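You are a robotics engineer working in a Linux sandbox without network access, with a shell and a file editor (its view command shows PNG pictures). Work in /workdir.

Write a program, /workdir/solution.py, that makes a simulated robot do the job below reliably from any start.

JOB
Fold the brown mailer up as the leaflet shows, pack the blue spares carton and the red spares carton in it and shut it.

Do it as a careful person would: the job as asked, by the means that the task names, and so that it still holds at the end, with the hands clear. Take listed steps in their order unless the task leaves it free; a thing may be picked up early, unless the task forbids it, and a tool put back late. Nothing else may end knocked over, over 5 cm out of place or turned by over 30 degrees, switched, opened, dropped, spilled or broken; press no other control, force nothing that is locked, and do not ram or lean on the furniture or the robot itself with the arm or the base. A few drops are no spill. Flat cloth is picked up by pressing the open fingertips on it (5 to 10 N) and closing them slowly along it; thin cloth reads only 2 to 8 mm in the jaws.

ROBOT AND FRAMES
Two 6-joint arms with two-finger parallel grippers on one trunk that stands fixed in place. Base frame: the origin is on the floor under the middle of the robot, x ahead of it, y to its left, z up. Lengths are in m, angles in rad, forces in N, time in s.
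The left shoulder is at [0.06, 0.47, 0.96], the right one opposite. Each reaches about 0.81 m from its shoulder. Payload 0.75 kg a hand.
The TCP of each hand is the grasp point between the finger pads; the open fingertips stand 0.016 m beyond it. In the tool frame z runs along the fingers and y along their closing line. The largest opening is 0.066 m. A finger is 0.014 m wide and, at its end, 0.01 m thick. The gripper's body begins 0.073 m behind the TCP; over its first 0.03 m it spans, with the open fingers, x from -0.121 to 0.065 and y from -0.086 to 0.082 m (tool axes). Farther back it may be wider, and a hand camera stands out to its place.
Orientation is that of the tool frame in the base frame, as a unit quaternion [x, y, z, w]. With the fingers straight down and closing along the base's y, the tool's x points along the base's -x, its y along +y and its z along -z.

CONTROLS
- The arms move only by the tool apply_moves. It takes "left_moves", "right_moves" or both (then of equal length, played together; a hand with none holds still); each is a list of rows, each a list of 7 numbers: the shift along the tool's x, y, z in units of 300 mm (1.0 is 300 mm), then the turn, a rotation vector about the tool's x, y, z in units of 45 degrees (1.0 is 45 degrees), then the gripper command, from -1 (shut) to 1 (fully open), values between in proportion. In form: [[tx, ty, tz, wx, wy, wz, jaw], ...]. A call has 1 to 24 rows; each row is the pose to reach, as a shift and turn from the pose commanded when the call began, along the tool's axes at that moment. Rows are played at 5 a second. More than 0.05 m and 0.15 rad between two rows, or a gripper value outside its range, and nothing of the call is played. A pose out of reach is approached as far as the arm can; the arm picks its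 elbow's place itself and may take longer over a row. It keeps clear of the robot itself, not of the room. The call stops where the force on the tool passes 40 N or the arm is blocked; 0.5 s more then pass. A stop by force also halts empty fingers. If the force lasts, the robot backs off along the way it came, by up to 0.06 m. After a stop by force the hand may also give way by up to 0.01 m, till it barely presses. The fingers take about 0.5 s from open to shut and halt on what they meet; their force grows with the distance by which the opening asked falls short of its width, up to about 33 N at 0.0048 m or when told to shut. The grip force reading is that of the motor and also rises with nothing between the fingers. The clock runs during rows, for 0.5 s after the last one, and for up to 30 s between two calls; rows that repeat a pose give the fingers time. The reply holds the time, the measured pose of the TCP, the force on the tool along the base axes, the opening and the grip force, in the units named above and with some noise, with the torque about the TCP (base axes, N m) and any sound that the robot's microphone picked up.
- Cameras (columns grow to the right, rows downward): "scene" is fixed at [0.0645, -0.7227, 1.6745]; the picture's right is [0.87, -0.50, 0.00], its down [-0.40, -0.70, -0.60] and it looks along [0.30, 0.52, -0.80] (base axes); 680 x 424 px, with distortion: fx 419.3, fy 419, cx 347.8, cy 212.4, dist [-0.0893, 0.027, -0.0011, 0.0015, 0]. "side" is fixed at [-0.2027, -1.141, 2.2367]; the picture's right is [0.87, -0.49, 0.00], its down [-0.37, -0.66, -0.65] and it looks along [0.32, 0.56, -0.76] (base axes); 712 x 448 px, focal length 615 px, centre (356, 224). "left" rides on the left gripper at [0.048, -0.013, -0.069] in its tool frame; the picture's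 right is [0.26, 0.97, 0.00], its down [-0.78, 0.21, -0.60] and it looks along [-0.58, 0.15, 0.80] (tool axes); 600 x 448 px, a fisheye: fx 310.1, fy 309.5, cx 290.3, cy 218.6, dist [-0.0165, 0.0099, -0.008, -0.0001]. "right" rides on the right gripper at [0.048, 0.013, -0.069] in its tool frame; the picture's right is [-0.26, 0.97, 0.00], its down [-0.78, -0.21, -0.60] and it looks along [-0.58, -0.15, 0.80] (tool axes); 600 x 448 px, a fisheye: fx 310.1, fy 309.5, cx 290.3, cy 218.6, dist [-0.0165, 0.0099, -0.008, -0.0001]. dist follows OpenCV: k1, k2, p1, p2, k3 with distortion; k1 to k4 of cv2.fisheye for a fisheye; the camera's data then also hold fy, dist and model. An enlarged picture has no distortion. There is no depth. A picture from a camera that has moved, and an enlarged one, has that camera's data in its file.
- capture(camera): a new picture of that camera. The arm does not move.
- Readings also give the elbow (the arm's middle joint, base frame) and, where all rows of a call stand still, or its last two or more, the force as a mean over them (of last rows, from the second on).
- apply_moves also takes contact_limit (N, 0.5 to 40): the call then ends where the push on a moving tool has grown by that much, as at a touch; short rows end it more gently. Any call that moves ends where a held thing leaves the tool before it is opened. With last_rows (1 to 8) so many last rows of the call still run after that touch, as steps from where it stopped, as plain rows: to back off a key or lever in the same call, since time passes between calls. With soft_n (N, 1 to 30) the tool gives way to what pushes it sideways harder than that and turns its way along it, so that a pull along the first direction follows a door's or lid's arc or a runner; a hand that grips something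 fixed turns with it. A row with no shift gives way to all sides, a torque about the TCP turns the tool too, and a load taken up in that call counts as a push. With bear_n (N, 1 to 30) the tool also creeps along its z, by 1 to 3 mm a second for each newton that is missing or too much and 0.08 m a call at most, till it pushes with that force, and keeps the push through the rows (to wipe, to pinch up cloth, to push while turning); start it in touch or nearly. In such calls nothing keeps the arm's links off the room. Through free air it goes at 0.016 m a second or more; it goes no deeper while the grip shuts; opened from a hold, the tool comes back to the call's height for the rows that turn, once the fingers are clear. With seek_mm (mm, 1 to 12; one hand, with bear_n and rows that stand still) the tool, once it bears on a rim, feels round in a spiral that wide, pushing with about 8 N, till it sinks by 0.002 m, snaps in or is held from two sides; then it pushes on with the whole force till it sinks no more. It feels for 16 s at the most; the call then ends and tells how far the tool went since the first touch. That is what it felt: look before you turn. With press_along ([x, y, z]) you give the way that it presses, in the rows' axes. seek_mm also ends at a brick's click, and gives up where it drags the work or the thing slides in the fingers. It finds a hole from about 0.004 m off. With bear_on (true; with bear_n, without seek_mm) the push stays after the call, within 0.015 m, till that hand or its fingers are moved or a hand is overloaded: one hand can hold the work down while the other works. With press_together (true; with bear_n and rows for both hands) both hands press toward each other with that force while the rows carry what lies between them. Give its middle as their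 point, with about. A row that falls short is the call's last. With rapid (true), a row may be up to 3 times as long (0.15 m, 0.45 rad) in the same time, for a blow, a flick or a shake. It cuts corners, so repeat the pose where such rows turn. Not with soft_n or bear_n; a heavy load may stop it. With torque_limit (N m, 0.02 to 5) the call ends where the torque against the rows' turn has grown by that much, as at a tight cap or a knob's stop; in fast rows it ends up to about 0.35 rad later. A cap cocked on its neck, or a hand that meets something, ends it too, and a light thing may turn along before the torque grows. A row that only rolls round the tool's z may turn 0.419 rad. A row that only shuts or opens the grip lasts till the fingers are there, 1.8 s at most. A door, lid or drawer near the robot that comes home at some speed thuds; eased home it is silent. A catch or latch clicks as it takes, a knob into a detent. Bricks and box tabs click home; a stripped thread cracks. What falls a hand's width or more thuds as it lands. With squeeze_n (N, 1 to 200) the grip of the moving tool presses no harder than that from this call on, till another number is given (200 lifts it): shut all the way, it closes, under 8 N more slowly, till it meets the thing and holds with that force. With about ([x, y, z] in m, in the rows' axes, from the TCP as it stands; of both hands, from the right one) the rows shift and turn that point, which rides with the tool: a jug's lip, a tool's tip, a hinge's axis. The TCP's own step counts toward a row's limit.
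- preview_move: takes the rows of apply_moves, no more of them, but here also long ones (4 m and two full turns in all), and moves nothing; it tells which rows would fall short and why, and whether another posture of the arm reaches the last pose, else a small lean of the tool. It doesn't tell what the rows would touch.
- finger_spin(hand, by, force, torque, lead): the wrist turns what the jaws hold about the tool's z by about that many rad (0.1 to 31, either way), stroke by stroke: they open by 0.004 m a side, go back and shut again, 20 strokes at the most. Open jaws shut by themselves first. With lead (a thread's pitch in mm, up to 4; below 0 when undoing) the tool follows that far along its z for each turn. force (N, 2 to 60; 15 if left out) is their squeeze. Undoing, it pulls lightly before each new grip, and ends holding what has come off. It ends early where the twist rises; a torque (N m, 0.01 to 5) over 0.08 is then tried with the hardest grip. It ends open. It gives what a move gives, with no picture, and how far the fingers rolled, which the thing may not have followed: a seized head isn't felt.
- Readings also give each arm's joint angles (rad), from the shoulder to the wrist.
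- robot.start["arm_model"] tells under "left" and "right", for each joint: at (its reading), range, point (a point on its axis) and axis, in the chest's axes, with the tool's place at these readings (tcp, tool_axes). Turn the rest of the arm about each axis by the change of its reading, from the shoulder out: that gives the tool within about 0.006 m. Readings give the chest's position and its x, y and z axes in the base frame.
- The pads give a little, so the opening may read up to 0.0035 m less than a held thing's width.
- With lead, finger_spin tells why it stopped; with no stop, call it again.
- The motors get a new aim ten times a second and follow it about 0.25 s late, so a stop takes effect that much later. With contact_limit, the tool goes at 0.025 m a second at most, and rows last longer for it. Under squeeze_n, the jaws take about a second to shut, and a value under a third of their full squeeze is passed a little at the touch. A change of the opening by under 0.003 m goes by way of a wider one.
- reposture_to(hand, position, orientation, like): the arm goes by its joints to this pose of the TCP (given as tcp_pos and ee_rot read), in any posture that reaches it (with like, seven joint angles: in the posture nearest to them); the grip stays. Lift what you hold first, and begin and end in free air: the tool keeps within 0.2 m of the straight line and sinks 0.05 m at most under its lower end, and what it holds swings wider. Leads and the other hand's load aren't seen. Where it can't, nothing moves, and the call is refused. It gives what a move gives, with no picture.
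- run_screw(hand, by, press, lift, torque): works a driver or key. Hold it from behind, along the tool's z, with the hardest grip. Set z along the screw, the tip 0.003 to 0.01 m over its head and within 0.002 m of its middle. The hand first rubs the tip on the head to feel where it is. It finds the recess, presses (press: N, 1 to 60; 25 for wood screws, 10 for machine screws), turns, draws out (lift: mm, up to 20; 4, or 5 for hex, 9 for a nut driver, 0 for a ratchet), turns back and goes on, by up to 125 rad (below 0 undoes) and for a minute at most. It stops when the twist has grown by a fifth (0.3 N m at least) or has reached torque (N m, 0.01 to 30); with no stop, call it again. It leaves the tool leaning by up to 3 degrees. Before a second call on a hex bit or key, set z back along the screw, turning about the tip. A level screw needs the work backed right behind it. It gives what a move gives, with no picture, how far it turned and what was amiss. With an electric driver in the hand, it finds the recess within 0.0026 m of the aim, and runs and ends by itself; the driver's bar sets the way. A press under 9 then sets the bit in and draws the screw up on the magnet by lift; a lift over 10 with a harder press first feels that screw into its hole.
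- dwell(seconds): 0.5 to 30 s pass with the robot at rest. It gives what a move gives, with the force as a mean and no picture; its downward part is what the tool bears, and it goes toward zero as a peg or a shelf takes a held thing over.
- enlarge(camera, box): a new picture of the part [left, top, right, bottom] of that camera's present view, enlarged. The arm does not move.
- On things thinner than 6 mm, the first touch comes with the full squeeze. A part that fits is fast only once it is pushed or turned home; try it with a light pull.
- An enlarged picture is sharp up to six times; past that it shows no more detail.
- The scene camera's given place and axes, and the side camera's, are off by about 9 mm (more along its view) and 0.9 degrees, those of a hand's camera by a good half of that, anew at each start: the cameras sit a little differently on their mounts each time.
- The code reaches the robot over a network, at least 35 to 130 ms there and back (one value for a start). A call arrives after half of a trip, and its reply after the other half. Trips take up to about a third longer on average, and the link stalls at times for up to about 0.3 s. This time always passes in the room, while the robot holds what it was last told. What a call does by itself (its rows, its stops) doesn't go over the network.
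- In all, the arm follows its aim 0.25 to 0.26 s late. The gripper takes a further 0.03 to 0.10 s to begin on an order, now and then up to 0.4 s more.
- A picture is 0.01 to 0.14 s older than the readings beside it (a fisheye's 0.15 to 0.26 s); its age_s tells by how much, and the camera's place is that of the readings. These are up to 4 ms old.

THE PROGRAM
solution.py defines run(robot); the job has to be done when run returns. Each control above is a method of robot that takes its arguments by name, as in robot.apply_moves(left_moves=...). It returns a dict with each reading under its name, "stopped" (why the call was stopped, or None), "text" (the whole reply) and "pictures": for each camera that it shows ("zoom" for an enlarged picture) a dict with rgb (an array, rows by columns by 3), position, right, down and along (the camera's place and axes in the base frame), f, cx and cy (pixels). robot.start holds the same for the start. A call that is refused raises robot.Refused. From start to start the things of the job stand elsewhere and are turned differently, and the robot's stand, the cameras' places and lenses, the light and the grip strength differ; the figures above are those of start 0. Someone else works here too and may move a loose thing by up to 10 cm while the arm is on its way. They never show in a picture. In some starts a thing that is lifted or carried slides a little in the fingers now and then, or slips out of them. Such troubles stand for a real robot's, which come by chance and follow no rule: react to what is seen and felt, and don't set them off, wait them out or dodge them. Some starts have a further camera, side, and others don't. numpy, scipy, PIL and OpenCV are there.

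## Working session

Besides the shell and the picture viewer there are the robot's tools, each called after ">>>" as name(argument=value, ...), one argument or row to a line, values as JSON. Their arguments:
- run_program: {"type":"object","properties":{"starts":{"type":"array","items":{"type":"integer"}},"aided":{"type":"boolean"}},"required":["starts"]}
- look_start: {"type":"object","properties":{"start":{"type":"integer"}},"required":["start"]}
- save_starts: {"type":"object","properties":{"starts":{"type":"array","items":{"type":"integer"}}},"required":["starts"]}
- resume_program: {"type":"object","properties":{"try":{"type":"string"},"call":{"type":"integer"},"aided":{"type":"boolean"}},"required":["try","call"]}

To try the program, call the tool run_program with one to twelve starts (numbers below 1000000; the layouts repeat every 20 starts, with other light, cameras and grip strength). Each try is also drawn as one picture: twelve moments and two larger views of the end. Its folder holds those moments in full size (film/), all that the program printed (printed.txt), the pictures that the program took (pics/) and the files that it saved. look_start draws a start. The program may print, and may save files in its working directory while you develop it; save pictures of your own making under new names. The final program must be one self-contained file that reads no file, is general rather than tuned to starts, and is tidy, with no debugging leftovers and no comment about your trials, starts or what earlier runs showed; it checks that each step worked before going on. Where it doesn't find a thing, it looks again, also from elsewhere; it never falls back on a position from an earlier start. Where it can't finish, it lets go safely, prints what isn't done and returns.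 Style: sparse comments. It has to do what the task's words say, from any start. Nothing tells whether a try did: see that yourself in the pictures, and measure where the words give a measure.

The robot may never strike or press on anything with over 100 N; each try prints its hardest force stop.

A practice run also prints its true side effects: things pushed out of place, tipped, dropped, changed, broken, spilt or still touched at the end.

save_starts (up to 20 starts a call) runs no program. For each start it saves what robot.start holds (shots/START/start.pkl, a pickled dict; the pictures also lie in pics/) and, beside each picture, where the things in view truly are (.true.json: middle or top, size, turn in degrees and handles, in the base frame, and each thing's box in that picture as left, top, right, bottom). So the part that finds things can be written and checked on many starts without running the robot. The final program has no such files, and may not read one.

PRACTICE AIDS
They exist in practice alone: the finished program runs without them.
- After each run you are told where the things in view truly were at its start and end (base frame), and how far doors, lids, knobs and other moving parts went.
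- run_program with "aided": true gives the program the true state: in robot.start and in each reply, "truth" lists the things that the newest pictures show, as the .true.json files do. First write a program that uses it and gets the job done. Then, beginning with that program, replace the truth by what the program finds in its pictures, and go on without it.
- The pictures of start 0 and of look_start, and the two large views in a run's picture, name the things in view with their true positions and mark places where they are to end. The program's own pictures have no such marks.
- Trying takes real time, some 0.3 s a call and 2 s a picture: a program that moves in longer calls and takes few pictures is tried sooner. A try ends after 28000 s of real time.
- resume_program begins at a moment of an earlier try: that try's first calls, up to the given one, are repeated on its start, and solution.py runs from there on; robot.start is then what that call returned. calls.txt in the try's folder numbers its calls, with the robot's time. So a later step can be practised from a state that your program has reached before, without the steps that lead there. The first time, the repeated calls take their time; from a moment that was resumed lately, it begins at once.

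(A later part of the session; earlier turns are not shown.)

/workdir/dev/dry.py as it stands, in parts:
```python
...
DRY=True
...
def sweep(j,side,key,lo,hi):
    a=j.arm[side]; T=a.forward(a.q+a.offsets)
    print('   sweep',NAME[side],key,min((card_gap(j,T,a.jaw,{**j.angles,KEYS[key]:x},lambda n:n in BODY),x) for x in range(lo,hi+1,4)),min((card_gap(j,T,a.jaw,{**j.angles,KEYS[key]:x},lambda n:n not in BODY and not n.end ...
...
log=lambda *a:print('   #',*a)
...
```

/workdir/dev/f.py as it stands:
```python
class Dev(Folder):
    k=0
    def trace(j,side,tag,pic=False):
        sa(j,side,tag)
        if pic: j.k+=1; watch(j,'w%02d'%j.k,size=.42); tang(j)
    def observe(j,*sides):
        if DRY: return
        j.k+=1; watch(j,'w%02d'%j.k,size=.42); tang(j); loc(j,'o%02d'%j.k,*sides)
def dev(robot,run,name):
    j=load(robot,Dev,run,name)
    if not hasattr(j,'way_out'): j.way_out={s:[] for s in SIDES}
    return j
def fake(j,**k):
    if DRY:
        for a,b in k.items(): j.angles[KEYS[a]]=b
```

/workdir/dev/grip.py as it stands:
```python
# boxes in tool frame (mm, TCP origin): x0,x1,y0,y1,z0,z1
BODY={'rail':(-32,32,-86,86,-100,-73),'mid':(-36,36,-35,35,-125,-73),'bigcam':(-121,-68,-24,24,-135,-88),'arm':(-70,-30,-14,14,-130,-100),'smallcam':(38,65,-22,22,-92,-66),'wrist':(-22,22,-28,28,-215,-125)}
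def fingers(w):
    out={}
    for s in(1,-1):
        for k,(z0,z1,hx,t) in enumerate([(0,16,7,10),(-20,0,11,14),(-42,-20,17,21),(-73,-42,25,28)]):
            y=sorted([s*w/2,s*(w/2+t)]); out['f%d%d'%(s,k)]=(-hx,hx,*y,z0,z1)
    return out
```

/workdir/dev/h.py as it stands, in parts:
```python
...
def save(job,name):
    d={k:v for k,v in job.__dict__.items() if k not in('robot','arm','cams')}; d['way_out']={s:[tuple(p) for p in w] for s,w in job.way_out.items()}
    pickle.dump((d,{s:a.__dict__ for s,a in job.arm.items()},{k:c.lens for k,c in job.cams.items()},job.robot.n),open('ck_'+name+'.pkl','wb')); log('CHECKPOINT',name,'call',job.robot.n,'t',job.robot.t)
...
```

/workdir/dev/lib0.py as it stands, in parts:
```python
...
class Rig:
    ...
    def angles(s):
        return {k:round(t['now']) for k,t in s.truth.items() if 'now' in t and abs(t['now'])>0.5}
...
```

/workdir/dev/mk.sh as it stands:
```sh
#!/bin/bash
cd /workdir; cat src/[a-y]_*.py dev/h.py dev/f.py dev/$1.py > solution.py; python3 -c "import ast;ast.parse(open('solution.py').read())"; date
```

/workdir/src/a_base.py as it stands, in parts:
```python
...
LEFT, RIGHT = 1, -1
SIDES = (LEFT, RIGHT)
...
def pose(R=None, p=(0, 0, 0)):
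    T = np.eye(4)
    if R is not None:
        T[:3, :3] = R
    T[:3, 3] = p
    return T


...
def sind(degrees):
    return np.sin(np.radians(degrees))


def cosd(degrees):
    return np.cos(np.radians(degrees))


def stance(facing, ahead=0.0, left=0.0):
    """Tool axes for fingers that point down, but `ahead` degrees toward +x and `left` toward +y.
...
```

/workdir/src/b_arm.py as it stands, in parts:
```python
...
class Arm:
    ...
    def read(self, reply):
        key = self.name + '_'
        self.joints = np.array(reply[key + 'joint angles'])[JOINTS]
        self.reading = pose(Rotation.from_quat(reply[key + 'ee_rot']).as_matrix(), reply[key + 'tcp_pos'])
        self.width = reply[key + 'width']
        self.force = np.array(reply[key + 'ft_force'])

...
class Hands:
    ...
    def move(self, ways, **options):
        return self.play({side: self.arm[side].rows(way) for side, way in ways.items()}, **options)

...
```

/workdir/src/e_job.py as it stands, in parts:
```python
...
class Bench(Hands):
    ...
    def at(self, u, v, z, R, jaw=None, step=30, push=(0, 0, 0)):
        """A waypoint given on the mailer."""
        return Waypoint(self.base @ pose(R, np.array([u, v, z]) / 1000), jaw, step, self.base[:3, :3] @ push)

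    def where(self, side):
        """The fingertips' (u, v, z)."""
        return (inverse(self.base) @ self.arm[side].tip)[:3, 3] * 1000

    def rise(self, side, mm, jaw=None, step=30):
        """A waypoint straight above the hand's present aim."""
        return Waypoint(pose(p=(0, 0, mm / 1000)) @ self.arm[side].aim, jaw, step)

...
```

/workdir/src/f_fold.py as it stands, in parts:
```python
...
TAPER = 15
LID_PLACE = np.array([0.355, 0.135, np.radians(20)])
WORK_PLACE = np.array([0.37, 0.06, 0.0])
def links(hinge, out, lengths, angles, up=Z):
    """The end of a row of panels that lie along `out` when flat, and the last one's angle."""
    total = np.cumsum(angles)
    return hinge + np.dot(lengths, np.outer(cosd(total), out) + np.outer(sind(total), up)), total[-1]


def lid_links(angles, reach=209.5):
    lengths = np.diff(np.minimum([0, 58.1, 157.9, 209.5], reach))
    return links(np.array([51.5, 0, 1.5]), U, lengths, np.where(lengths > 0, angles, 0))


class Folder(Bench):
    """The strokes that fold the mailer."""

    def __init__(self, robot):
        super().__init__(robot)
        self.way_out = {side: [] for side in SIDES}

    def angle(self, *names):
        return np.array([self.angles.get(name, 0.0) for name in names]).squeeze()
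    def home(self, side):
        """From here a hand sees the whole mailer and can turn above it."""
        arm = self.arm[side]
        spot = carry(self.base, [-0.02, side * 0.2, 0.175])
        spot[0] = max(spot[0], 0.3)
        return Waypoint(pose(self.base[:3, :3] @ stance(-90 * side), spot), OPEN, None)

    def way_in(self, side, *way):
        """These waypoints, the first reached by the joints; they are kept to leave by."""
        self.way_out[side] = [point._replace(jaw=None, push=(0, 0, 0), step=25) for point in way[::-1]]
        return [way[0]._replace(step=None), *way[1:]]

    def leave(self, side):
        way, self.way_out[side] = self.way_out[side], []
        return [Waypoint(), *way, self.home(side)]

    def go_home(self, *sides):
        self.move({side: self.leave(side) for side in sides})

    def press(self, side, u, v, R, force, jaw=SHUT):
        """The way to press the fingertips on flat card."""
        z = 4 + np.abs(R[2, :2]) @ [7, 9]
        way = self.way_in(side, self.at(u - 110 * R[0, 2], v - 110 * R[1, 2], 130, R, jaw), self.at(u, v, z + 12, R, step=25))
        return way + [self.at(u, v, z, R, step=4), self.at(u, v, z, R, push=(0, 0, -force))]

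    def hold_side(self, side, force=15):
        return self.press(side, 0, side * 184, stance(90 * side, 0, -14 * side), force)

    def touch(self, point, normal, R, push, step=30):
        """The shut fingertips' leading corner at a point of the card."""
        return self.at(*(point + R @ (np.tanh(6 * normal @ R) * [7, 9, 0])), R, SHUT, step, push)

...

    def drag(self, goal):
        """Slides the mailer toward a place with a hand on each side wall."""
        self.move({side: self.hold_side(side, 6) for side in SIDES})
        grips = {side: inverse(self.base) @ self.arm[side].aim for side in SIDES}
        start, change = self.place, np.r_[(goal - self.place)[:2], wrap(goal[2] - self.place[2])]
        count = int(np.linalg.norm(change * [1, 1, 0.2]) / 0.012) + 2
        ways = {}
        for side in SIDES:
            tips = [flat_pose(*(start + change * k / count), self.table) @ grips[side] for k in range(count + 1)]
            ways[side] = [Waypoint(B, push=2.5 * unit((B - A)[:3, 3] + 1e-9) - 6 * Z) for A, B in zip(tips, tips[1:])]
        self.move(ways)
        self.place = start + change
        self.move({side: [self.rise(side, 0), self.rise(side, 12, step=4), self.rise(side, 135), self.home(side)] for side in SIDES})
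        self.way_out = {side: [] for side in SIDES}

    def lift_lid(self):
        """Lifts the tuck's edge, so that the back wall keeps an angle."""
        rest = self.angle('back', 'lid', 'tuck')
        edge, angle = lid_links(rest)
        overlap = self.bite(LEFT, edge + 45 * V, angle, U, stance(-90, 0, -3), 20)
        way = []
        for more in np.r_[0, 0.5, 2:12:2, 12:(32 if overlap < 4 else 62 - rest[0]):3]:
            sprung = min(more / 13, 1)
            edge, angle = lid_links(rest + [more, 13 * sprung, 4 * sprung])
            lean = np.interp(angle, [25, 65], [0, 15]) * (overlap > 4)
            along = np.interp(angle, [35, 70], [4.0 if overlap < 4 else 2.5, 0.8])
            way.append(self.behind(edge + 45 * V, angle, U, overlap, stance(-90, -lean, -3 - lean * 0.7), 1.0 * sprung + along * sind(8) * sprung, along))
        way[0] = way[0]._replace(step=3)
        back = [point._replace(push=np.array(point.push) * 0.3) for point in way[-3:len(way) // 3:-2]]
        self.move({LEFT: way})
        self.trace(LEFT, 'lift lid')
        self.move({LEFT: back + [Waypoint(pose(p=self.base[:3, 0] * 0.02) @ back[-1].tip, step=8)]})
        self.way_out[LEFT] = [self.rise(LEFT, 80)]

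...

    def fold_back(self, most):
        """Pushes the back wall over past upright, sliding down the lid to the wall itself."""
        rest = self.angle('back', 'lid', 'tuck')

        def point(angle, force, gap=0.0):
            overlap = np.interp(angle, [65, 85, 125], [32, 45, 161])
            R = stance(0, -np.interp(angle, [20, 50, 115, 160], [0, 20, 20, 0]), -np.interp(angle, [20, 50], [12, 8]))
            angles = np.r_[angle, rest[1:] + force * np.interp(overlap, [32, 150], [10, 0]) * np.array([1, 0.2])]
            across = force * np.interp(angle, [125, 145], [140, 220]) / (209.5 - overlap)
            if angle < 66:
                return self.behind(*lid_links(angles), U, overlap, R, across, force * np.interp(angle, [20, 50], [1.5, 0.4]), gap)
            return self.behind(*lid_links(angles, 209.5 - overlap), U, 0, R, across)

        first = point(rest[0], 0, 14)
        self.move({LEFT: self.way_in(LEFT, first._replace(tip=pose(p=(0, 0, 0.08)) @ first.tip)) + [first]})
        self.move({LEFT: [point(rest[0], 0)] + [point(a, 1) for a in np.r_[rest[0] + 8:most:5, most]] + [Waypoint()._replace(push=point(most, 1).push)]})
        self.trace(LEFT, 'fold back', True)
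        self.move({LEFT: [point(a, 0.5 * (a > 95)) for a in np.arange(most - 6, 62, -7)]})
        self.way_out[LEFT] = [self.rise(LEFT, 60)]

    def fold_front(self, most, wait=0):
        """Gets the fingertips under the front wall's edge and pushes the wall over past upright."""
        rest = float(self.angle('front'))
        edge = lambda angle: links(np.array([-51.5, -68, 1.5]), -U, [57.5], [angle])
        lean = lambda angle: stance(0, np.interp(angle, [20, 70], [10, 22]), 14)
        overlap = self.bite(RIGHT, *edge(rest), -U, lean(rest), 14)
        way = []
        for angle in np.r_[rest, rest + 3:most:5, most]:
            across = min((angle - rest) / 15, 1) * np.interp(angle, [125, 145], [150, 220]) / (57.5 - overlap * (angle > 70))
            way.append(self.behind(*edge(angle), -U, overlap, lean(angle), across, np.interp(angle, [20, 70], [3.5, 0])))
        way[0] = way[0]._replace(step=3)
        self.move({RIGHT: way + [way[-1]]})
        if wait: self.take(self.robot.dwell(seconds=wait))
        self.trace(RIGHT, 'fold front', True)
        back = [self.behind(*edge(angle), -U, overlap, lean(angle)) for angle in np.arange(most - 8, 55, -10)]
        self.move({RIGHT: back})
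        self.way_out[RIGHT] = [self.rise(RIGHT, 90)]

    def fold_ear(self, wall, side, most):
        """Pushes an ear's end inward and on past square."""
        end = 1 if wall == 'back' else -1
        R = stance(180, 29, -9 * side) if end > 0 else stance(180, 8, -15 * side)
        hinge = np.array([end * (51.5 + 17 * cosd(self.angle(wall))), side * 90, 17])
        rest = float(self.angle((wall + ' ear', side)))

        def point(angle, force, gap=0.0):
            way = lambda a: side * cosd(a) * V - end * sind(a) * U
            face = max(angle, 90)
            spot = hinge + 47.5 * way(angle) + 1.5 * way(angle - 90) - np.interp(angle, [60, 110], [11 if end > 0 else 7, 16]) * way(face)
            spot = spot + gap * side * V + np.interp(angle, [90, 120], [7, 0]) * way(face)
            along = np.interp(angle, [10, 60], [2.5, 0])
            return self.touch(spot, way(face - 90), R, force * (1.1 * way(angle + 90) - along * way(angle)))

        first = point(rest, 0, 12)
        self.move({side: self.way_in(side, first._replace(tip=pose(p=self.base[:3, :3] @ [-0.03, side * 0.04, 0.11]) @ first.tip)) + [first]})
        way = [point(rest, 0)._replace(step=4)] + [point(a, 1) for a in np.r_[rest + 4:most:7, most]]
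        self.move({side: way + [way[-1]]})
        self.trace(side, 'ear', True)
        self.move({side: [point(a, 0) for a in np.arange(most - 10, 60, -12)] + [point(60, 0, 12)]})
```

View /workdir/v/m.png

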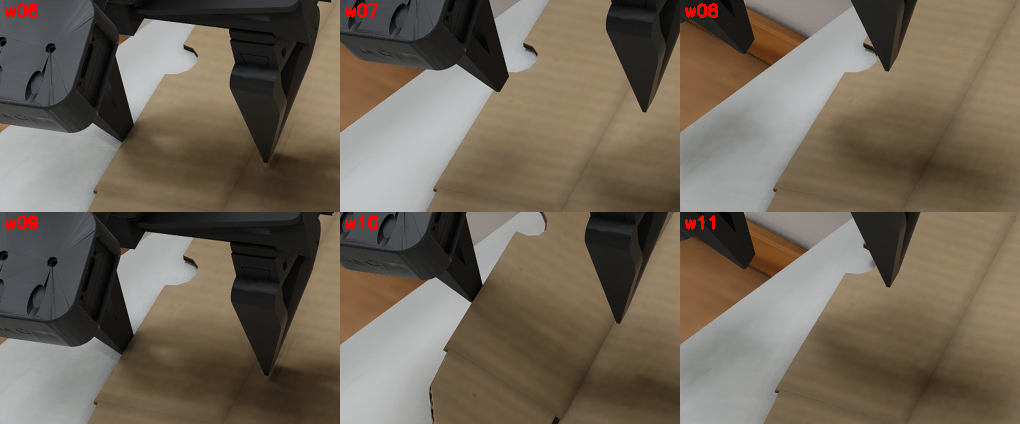

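```bash
cd /workdir
python3 - <<'E'
s=open('src/f_fold.py').read()
old=s[s.index("    def touch("):s.index("    def drag(")]
new='''    def touch(self, point, normal, R, push, width=0, step=30):
        """A fingertip's leading corner at a point of the card whose outward normal is given.

        With the jaws shut it is the fingers' outside; with a width it is the pad that faces the card,
        and with a negative width the outside of the nearer finger.
        """
        x, y = np.tanh(6 * normal @ R)[:2]
        across = -np.sign(y) * width / 2 + (9 * y if width <= 0 else 0)
        jaw = abs(width) / 33 - 1
        return self.at(*(point + R @ [7 * x, across, 0]), R, jaw, step, push)

    def behind(self, edge, angle, out, overlap, R, across=0.0, along=0.0, gap=0.0, width=0):
        """A fingertip `overlap` mm past a flap's edge, against its outside, with forces across and along it.

        While the flap is flatter than the finger's face, its edge lies on that face.
        """
        face = max(angle, np.degrees(np.arctan2(-R[2, 2], -R[:, 2] @ out)) + TAPER * (width <= 0))
        way = lambda a: cosd(a) * out + sind(a) * Z
        point = edge + 1.5 * way(angle - 90) - overlap * way(face) + gap * out
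        return self.touch(point, way(face - 90), R, across * way(angle + 90) - along * way(angle), width)

    def bite(self, side, edge, angle, out, R, most, width=66):
        """Sets a finger down just outside a flap's edge; gives how far it reaches under that edge."""
        overlap = np.clip(edge[2] - 3 - 10 * abs(R[:, 2] @ out) - 7 * abs(R[2, 0]), -1.5, most)
        start = self.behind(edge, angle, out, overlap, R, gap=7, width=width)
        above = [start._replace(tip=pose(p=(0, 0, z / 1000)) @ start.tip) for z in (max(110 - edge[2], 50), overlap + 11)]
        self.move({side: self.way_in(side, above[0]) + [above[1], start._replace(step=4, push=(0, 0, -1.0 * (overlap < 0)))]})
        return overlap

    def stroke(self, side, way, back):
        """Plays a stroke whose first waypoint makes the touch, then eases back and keeps the way out."""
        self.move({side: [way[0]._replace(step=3, push=(0, 0, 0)), *way, way[-1]]})
        self.trace(side, 'stroke', True)
        self.move({side: back})
        self.way_out[side] = [self.rise(side, max(50, 130 - self.where(side)[2]))]

'''
s=s.replace(old,new)
old=s[s.index("    def lift_lid("):s.index("    def fold_back(")]
new='''    def lift_lid(self):
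        """Lifts the tuck's edge with a pad, so that the back wall keeps an angle."""
        rest, R = self.angle('back', 'lid', 'tuck'), stance(-90, -4, -3)
        edge = lambda more: lid_links(rest + [more, np.interp(more, [0, 12, 30], [0, 14, 24]), min(more / 3, 5)])
        overlap = self.bite(LEFT, edge(0)[0] + 45 * V, edge(0)[1], U, R, 20)

        def point(more, force, gap=0):
            spot, angle = edge(more)
            return self.behind(spot + 45 * V, angle, U, overlap, R, force * min(more / 10, 1), force * np.interp(angle, [25, 60], [3, 1.5]), gap, 66)

        mores = np.r_[0, 0.5, 2:12:2, 12:46 - rest[0]:3]
        self.stroke(LEFT, [point(more, 1) for more in mores],
                    [point(more, 0.6) for more in mores[-3:5:-2]] + [point(mores[6], 0, 22)._replace(step=8)])

'''
s=s.replace(old,new)
old=s[s.index("    def fold_front("):s.index("    def fold_ear(")]
new='''    def fold_front(self, most, wait=0):
        """Lifts the front wall's edge with a pad or, once the finger gets under it, pushes the wall over past upright."""
        rest = float(self.angle('front'))
        edge = lambda angle: links(np.array([-51.5, np.interp(rest, [5, 15], [-52, -66]), 1.5]), -U, [57.5], [angle])
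        lean = lambda angle: stance(-90, np.interp(angle, [60, 140], [4, 12]), np.interp(rest, [5, 15], [3, 14]))
        width = lambda angle: np.interp(angle, [30, 90], [66, 26])
        overlap = self.bite(RIGHT, *edge(rest), -U, lean(rest), 14, width(rest))
        most = most if overlap > 7 else 62

        def point(angle, force, gap=0):
            across = min((angle - rest) / 15, 1) * np.interp(angle, [125, 145], [175, 230]) / (57.5 - overlap * (angle > 90))
            along = np.interp(angle, [25, 75], [5, 4 if overlap < 7 else 0])
            return self.behind(*edge(angle), -U, overlap, lean(angle), force * across, force * along, gap, width(angle))

        low = 0.6 * most - 14
        self.stroke(RIGHT, [point(angle, 1) for angle in np.r_[rest, rest + 3:most:5, most]] + [point(most, 1)] * (5 * wait),
                    [point(angle, 0.5 * (angle > low + 20)) for angle in np.arange(most - 6, low, -8)] + [point(low, 0, 10)])

    def lift_side(self, side):
        """Lifts a side wall's edge with a pad, so that a finger can get behind it."""
        rest, R = self.angle(('outer', side), ('top', side), ('inner', side)), stance(180, 0, -4 * side)
        edge = lambda more: side_links(side, rest + [more, np.interp(more, [0, 10, 30], [0, 12, 18]), np.interp(more, [0, 10, 30], [0, 10, 14])], 22)
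        overlap = self.bite(side, *edge(0), side * V, R, 15)

        def point(more, force, gap=0):
            return self.behind(*edge(more), side * V, overlap, R, force * min(more / 10, 1), force * np.interp(more, [10, 30], [2.5, 1.5]), gap, 66)

        mores = np.r_[0, 1, 3:12:3, 12:48 - rest[0]:4]
        self.stroke(side, [point(more, 1) for more in mores],
                    [point(more, 0.6) for more in mores[-3:4:-2]] + [point(mores[5], 0, 18)._replace(step=8)])

'''
s=s.replace(old,new)
s=s.replace("class Folder(Bench):",'''def side_links(side, angles, u=0.0, reach=120.7):
    lengths = np.diff(np.minimum([0, 57.8, 64.7, 120.7], reach))
    return links(np.array([u, side * 93.3, 1.5]), side * V, lengths, np.where(lengths > 0, angles, 0))


class Folder(Bench):''')
s=s.replace("R = stance(180, 29, -9 * side) if end > 0 else stance(180, 8, -15 * side)\n        hinge","hinge")
s=s.replace("""            face = max(angle, 90)
""","""            R = stance(180, np.interp(angle, [10, 70], [12, 27] if end > 0 else [0, 8]), -side * np.interp(angle, [10, 70], [26, 9] if end > 0 else [15, 15]))
            face = max(angle, 90)
""")
open('src/f_fold.py','w').write(s)
E
cat > dev/x2.py <<'E'
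def run(robot):
    j=dev(robot,'013','flat')
    j.move({s:[j.home(s)] for s in SIDES})
    j.drag(LID_PLACE); j.observe(*SIDES); log(j.place*[1000,1000,57.3])
    j.move({RIGHT:j.press(RIGHT,-5,-5,stance(43,18,17),20)}); j.observe(LEFT)
    for k in range(3):
        j.lift_lid(); j.go_home(LEFT); fake(j,B=14,Lid=7); j.observe(LEFT)
        if j.angle('back')>9: break
    j.go_home(RIGHT); save(j,'lift')
    j.move({LEFT:j.press(LEFT,30,-5,stance(90,-8,-22),25)}); j.observe(RIGHT); save(j,'held'); sweep(j,LEFT,'F',0,142)
    for k in range(3):
        j.fold_front(146); j.go_home(RIGHT); fake(j,F=(26,76)[k%2]); j.observe(RIGHT)
        if j.angle('front')>60: break
    save(j,'front0')
    for wait in (0,25)[:2-DRY]:
        j.fold_front(146,wait*(not DRY)); j.go_home(RIGHT); j.observe(RIGHT)
    j.move({RIGHT:j.hold_side(RIGHT),LEFT:j.leave(LEFT)}); j.observe(LEFT); save(j,'front'); sweep(j,RIGHT,'B',0,142)
    j.fold_back(146); j.go_home(LEFT,RIGHT); j.angles['back']=70; j.observe(*SIDES); save(j,'back')
    j.drag(WORK_PLACE); j.observe(*SIDES); save(j,'work')
E
dev/mk.sh x2; python3 dev/dry.py | cut -c1-200 | tail -n +6
```

```text
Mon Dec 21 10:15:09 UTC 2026
20 hh42 | r ->[-5,-5,7] q3>47 q4 0..0 q5>45 q6 -50..3 body(51,smallcam,front) fing(1,f-10,base) z54 x0.24
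16 hh62 | l ->[235,45,4] q3>57 q4 0..5 q5>67 q6 -55..-42 body(81,smallcam,tuck) fing(3,f-10,lid) z80 x0.47
24 hh32 | l ->[111,45,189] q3>62 q4 5..5 q5>66 q6 -55..-44 body(80,smallcam,tuck) fing(-1,f10,tuck) z80 x0.47
12 hh40 | l ->[238,45,73] q3>59 q4 4..5 q5>72 q6 -54..-46 body(148,smallcam,tuck) fing(66,f10,tuck) z149 x0.99
12 hh66 | l ->[10,189,175] q3>54 q4 0..4 q5>65 q6 -54..-41 body(149,smallcam,tuck) fing(68,f10,tuck) z149 x0.99
18 hh42 | r ->[-20,-200,175] q3>47 q4 0..0 q5>45 q6 -58..3 body(51,smallcam,front) fing(1,f-10,base) z54 x0.24
40 hh102 | l ->[30,-5,8] q3>106 q4 0..37 q5>33 q6 -35..120 body(40,rail,lid) fing(1,f-10,base) z56 x0.29
   sweep left F ((29, 'rail', 'front'), 96) ((14, 'f-11', 'base'), 0)
34 hh23 | r ->[-83,-52,4] q3>51 q4 0..0 q5>61 q6 -50..138 body(83,smallcam,front) fing(3,f10,base) z84 x0.20
20 hh5 | r ->[-58,-52,55] q3>45 q4 0..0 q5>62 q6 136..138 body(83,smallcam,front) fing(-1,f-10,front) z84 x0.20
 8 hh5 | r ->[-82,-52,27] q3>46 q4 0..0 q5>64 q6 136..138 body(106,smallcam,front) fing(21,f-10,front) z107 x0.21
32 hh23 | r ->[-20,-200,175] q3>48 q4 0..0 q5>64 q6 -58..138 body(106,smallcam,front) fing(22,f-10,front) z107 x0.21
36 hh29 | r ->[-77,-67,14] q3>55 q4 0..10 q5>47 q6 -51..129 body(64,mid,r.front ear) fing(5,f-10,front) z83 x0.22
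32 hh17 | r ->[-4,-61,31] q3>54 q4 4..10 q5>48 q6 127..129 body(63,rail,r.front ear) fing(-6,f-10,front) z83 x0.22
10 hh17 | r ->[-59,-67,44] q3>56 q4 4..9 q5>51 q6 127..129 body(67,rail,r.front ear) fing(17,f-10,front) z93 x0.27
31 hh33 | r ->[-20,-200,175] q3>54 q4 0..9 q5>52 q6 -58..130 body(92,mid,r.front ear) fing(17,f-10,front) z113 x0.99
35 hh32 | r ->[-55,-67,45] q3>55 q4 0..9 q5>52 q6 -51..129 body(67,mid,r.front ear) fing(6,f-10,front) z113 x0.99
20 hh17 | r ->[-4,-61,31] q3>54 q4 4..9 q5>51 q6 127..129 body(42,rail,r.front ear) fing(-6,f-10,front) z90 x0.27
10 hh17 | r ->[-59,-67,44] q3>56 q4 4..9 q5>51 q6 127..129 body(46,rail,r.front ear) fing(-6,f-10,front) z93 x0.27
31 hh33 | r ->[-20,-200,175] q3>54 q4 0..9 q5>52 q6 -58..130 body(67,mid,r.front ear) fing(12,f-10,front) z113 x0.99
38 hh135 | r ->[0,-184,6] q3>55 q4 0..15 q5>56 q6 -51..110 body(68,smallcam,r.front ear) fing(1,f-10,r.inner) z77 x0.33 | l ->[10,189,175] q3>106 q4 0..37 q5>33 q6 -41..120 body(37,rail,front) fing(1,
   sweep right B ((8, 'smallcam', 'r.wing'), 104) ((16, 'f-11', 'r.inner'), 0)
17 hh197 | l ->[279,-3,38] q3>38 q4 0..9 q5>66 q6 -36..34 body(43,rail,tuck) fing(11,f12,tuck) z107 x0.55
29 hh68 | l ->[19,-6,30] q3>51 q4 9..23 q5>48 q6 33..49 body(43,rail,tuck) fing(-6,f10,tuck) z102 x0.32
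12 hh69 | l ->[135,-1,161] q3>58 q4 15..23 q5>51 q6 40..46 body(59,bigcam,lid) fing(28,f10,base) z103 x0.36
36 hh147 | l ->[10,189,175] q3>48 q4 0..20 q5>65 q6 -41..43 body(146,bigcam,tuck) fing(119,f10,lid) z213 x0.99 | r ->[-20,-200,175] q3>54 q4 0..15 q5>56 q6 -58..110 body(68,smallcam,r.front ear) fing(
37 hh148 | l ->[0,184,6] q3>125 q4 0..35 q5>16 q6 -35..119 body(40,rail,l.wing) fing(1,f-10,l.inner) z79 x0.19 | r ->[0,-184,6] q3>55 q4 0..15 q5>56 q6 -51..110 body(41,rail,r.wing) fing(1,f-10,r.inne
11 hh280 | l ->[51,97,6] q3>119 q4 24..35 q5>17 q6 94..99 body(-19,mid,l.wing) fing(-12,f-13,l.wing) z78 x0.20 | r ->[-74,-249,6] q3>69 q4 15..17 q5>34 q6 110..122 body(47,rail,r.wing) fing(1,f-10,r.i
37 hh154 | l ->[-20,200,175] q3>109 q4 0..24 q5>32 q6 -58..106 body(41,rail,l.wing) fing(1,f-10,l.inner) z78 x0.28 | r ->[-20,-200,175] q3>89 q4 0..17 q5>34 q6 -39..129 body(41,rail,r.wing) fing(1,f-1
```

```bash
cd /workdir; ls src dev; wc -l src/*.py dev/*.py
```

```text
dev:
dry.py
e1.py
e2.py
e3.py
e4.py
f.py
geom.py
grip.py
h.py
l.sh
lib0.py
lib1.py
lib2.py
m.py
mk.sh
mont.py
rect.py
t1.py
t10.py
t11.py
t12.py
t13.py
t14.py
t2.py
t3.py
t4.py
t5.py
t6.py
t7.py
t8.py
t9.py
x1.py
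x2.py
x3.py
x4.py

src:
a_base.py
b_arm.py
c_model.py
d_sight.py
e_job.py
f_fold.py
   89 src/a_base.py
  200 src/b_arm.py
  106 src/c_model.py
  141 src/d_sight.py
  135 src/e_job.py
  201 src/f_fold.py
   60 dev/dry.py
   14 dev/e1.py
   14 dev/e2.py
   15 dev/e3.py
   32 dev/e4.py
   15 dev/f.py
   20 dev/geom.py
    8 dev/grip.py
   90 dev/h.py
  107 dev/lib0.py
   45 dev/lib1.py
   48 dev/lib2.py
   11 dev/m.py
   20 dev/mont.py
   15 dev/rect.py
   15 dev/t1.py
   17 dev/t10.py
   34 dev/t11.py
   21 dev/t12.py
   11 dev/t13.py
   22 dev/t14.py
   14 dev/t2.py
   30 dev/t3.py
   15 dev/t4.py
    9 dev/t5.py
   12 dev/t6.py
   16 dev/t7.py
   11 dev/t8.py
   19 dev/t9.py
   11 dev/x1.py
   19 dev/x2.py
   18 dev/x3.py
   14 dev/x4.py
 1694 total
```

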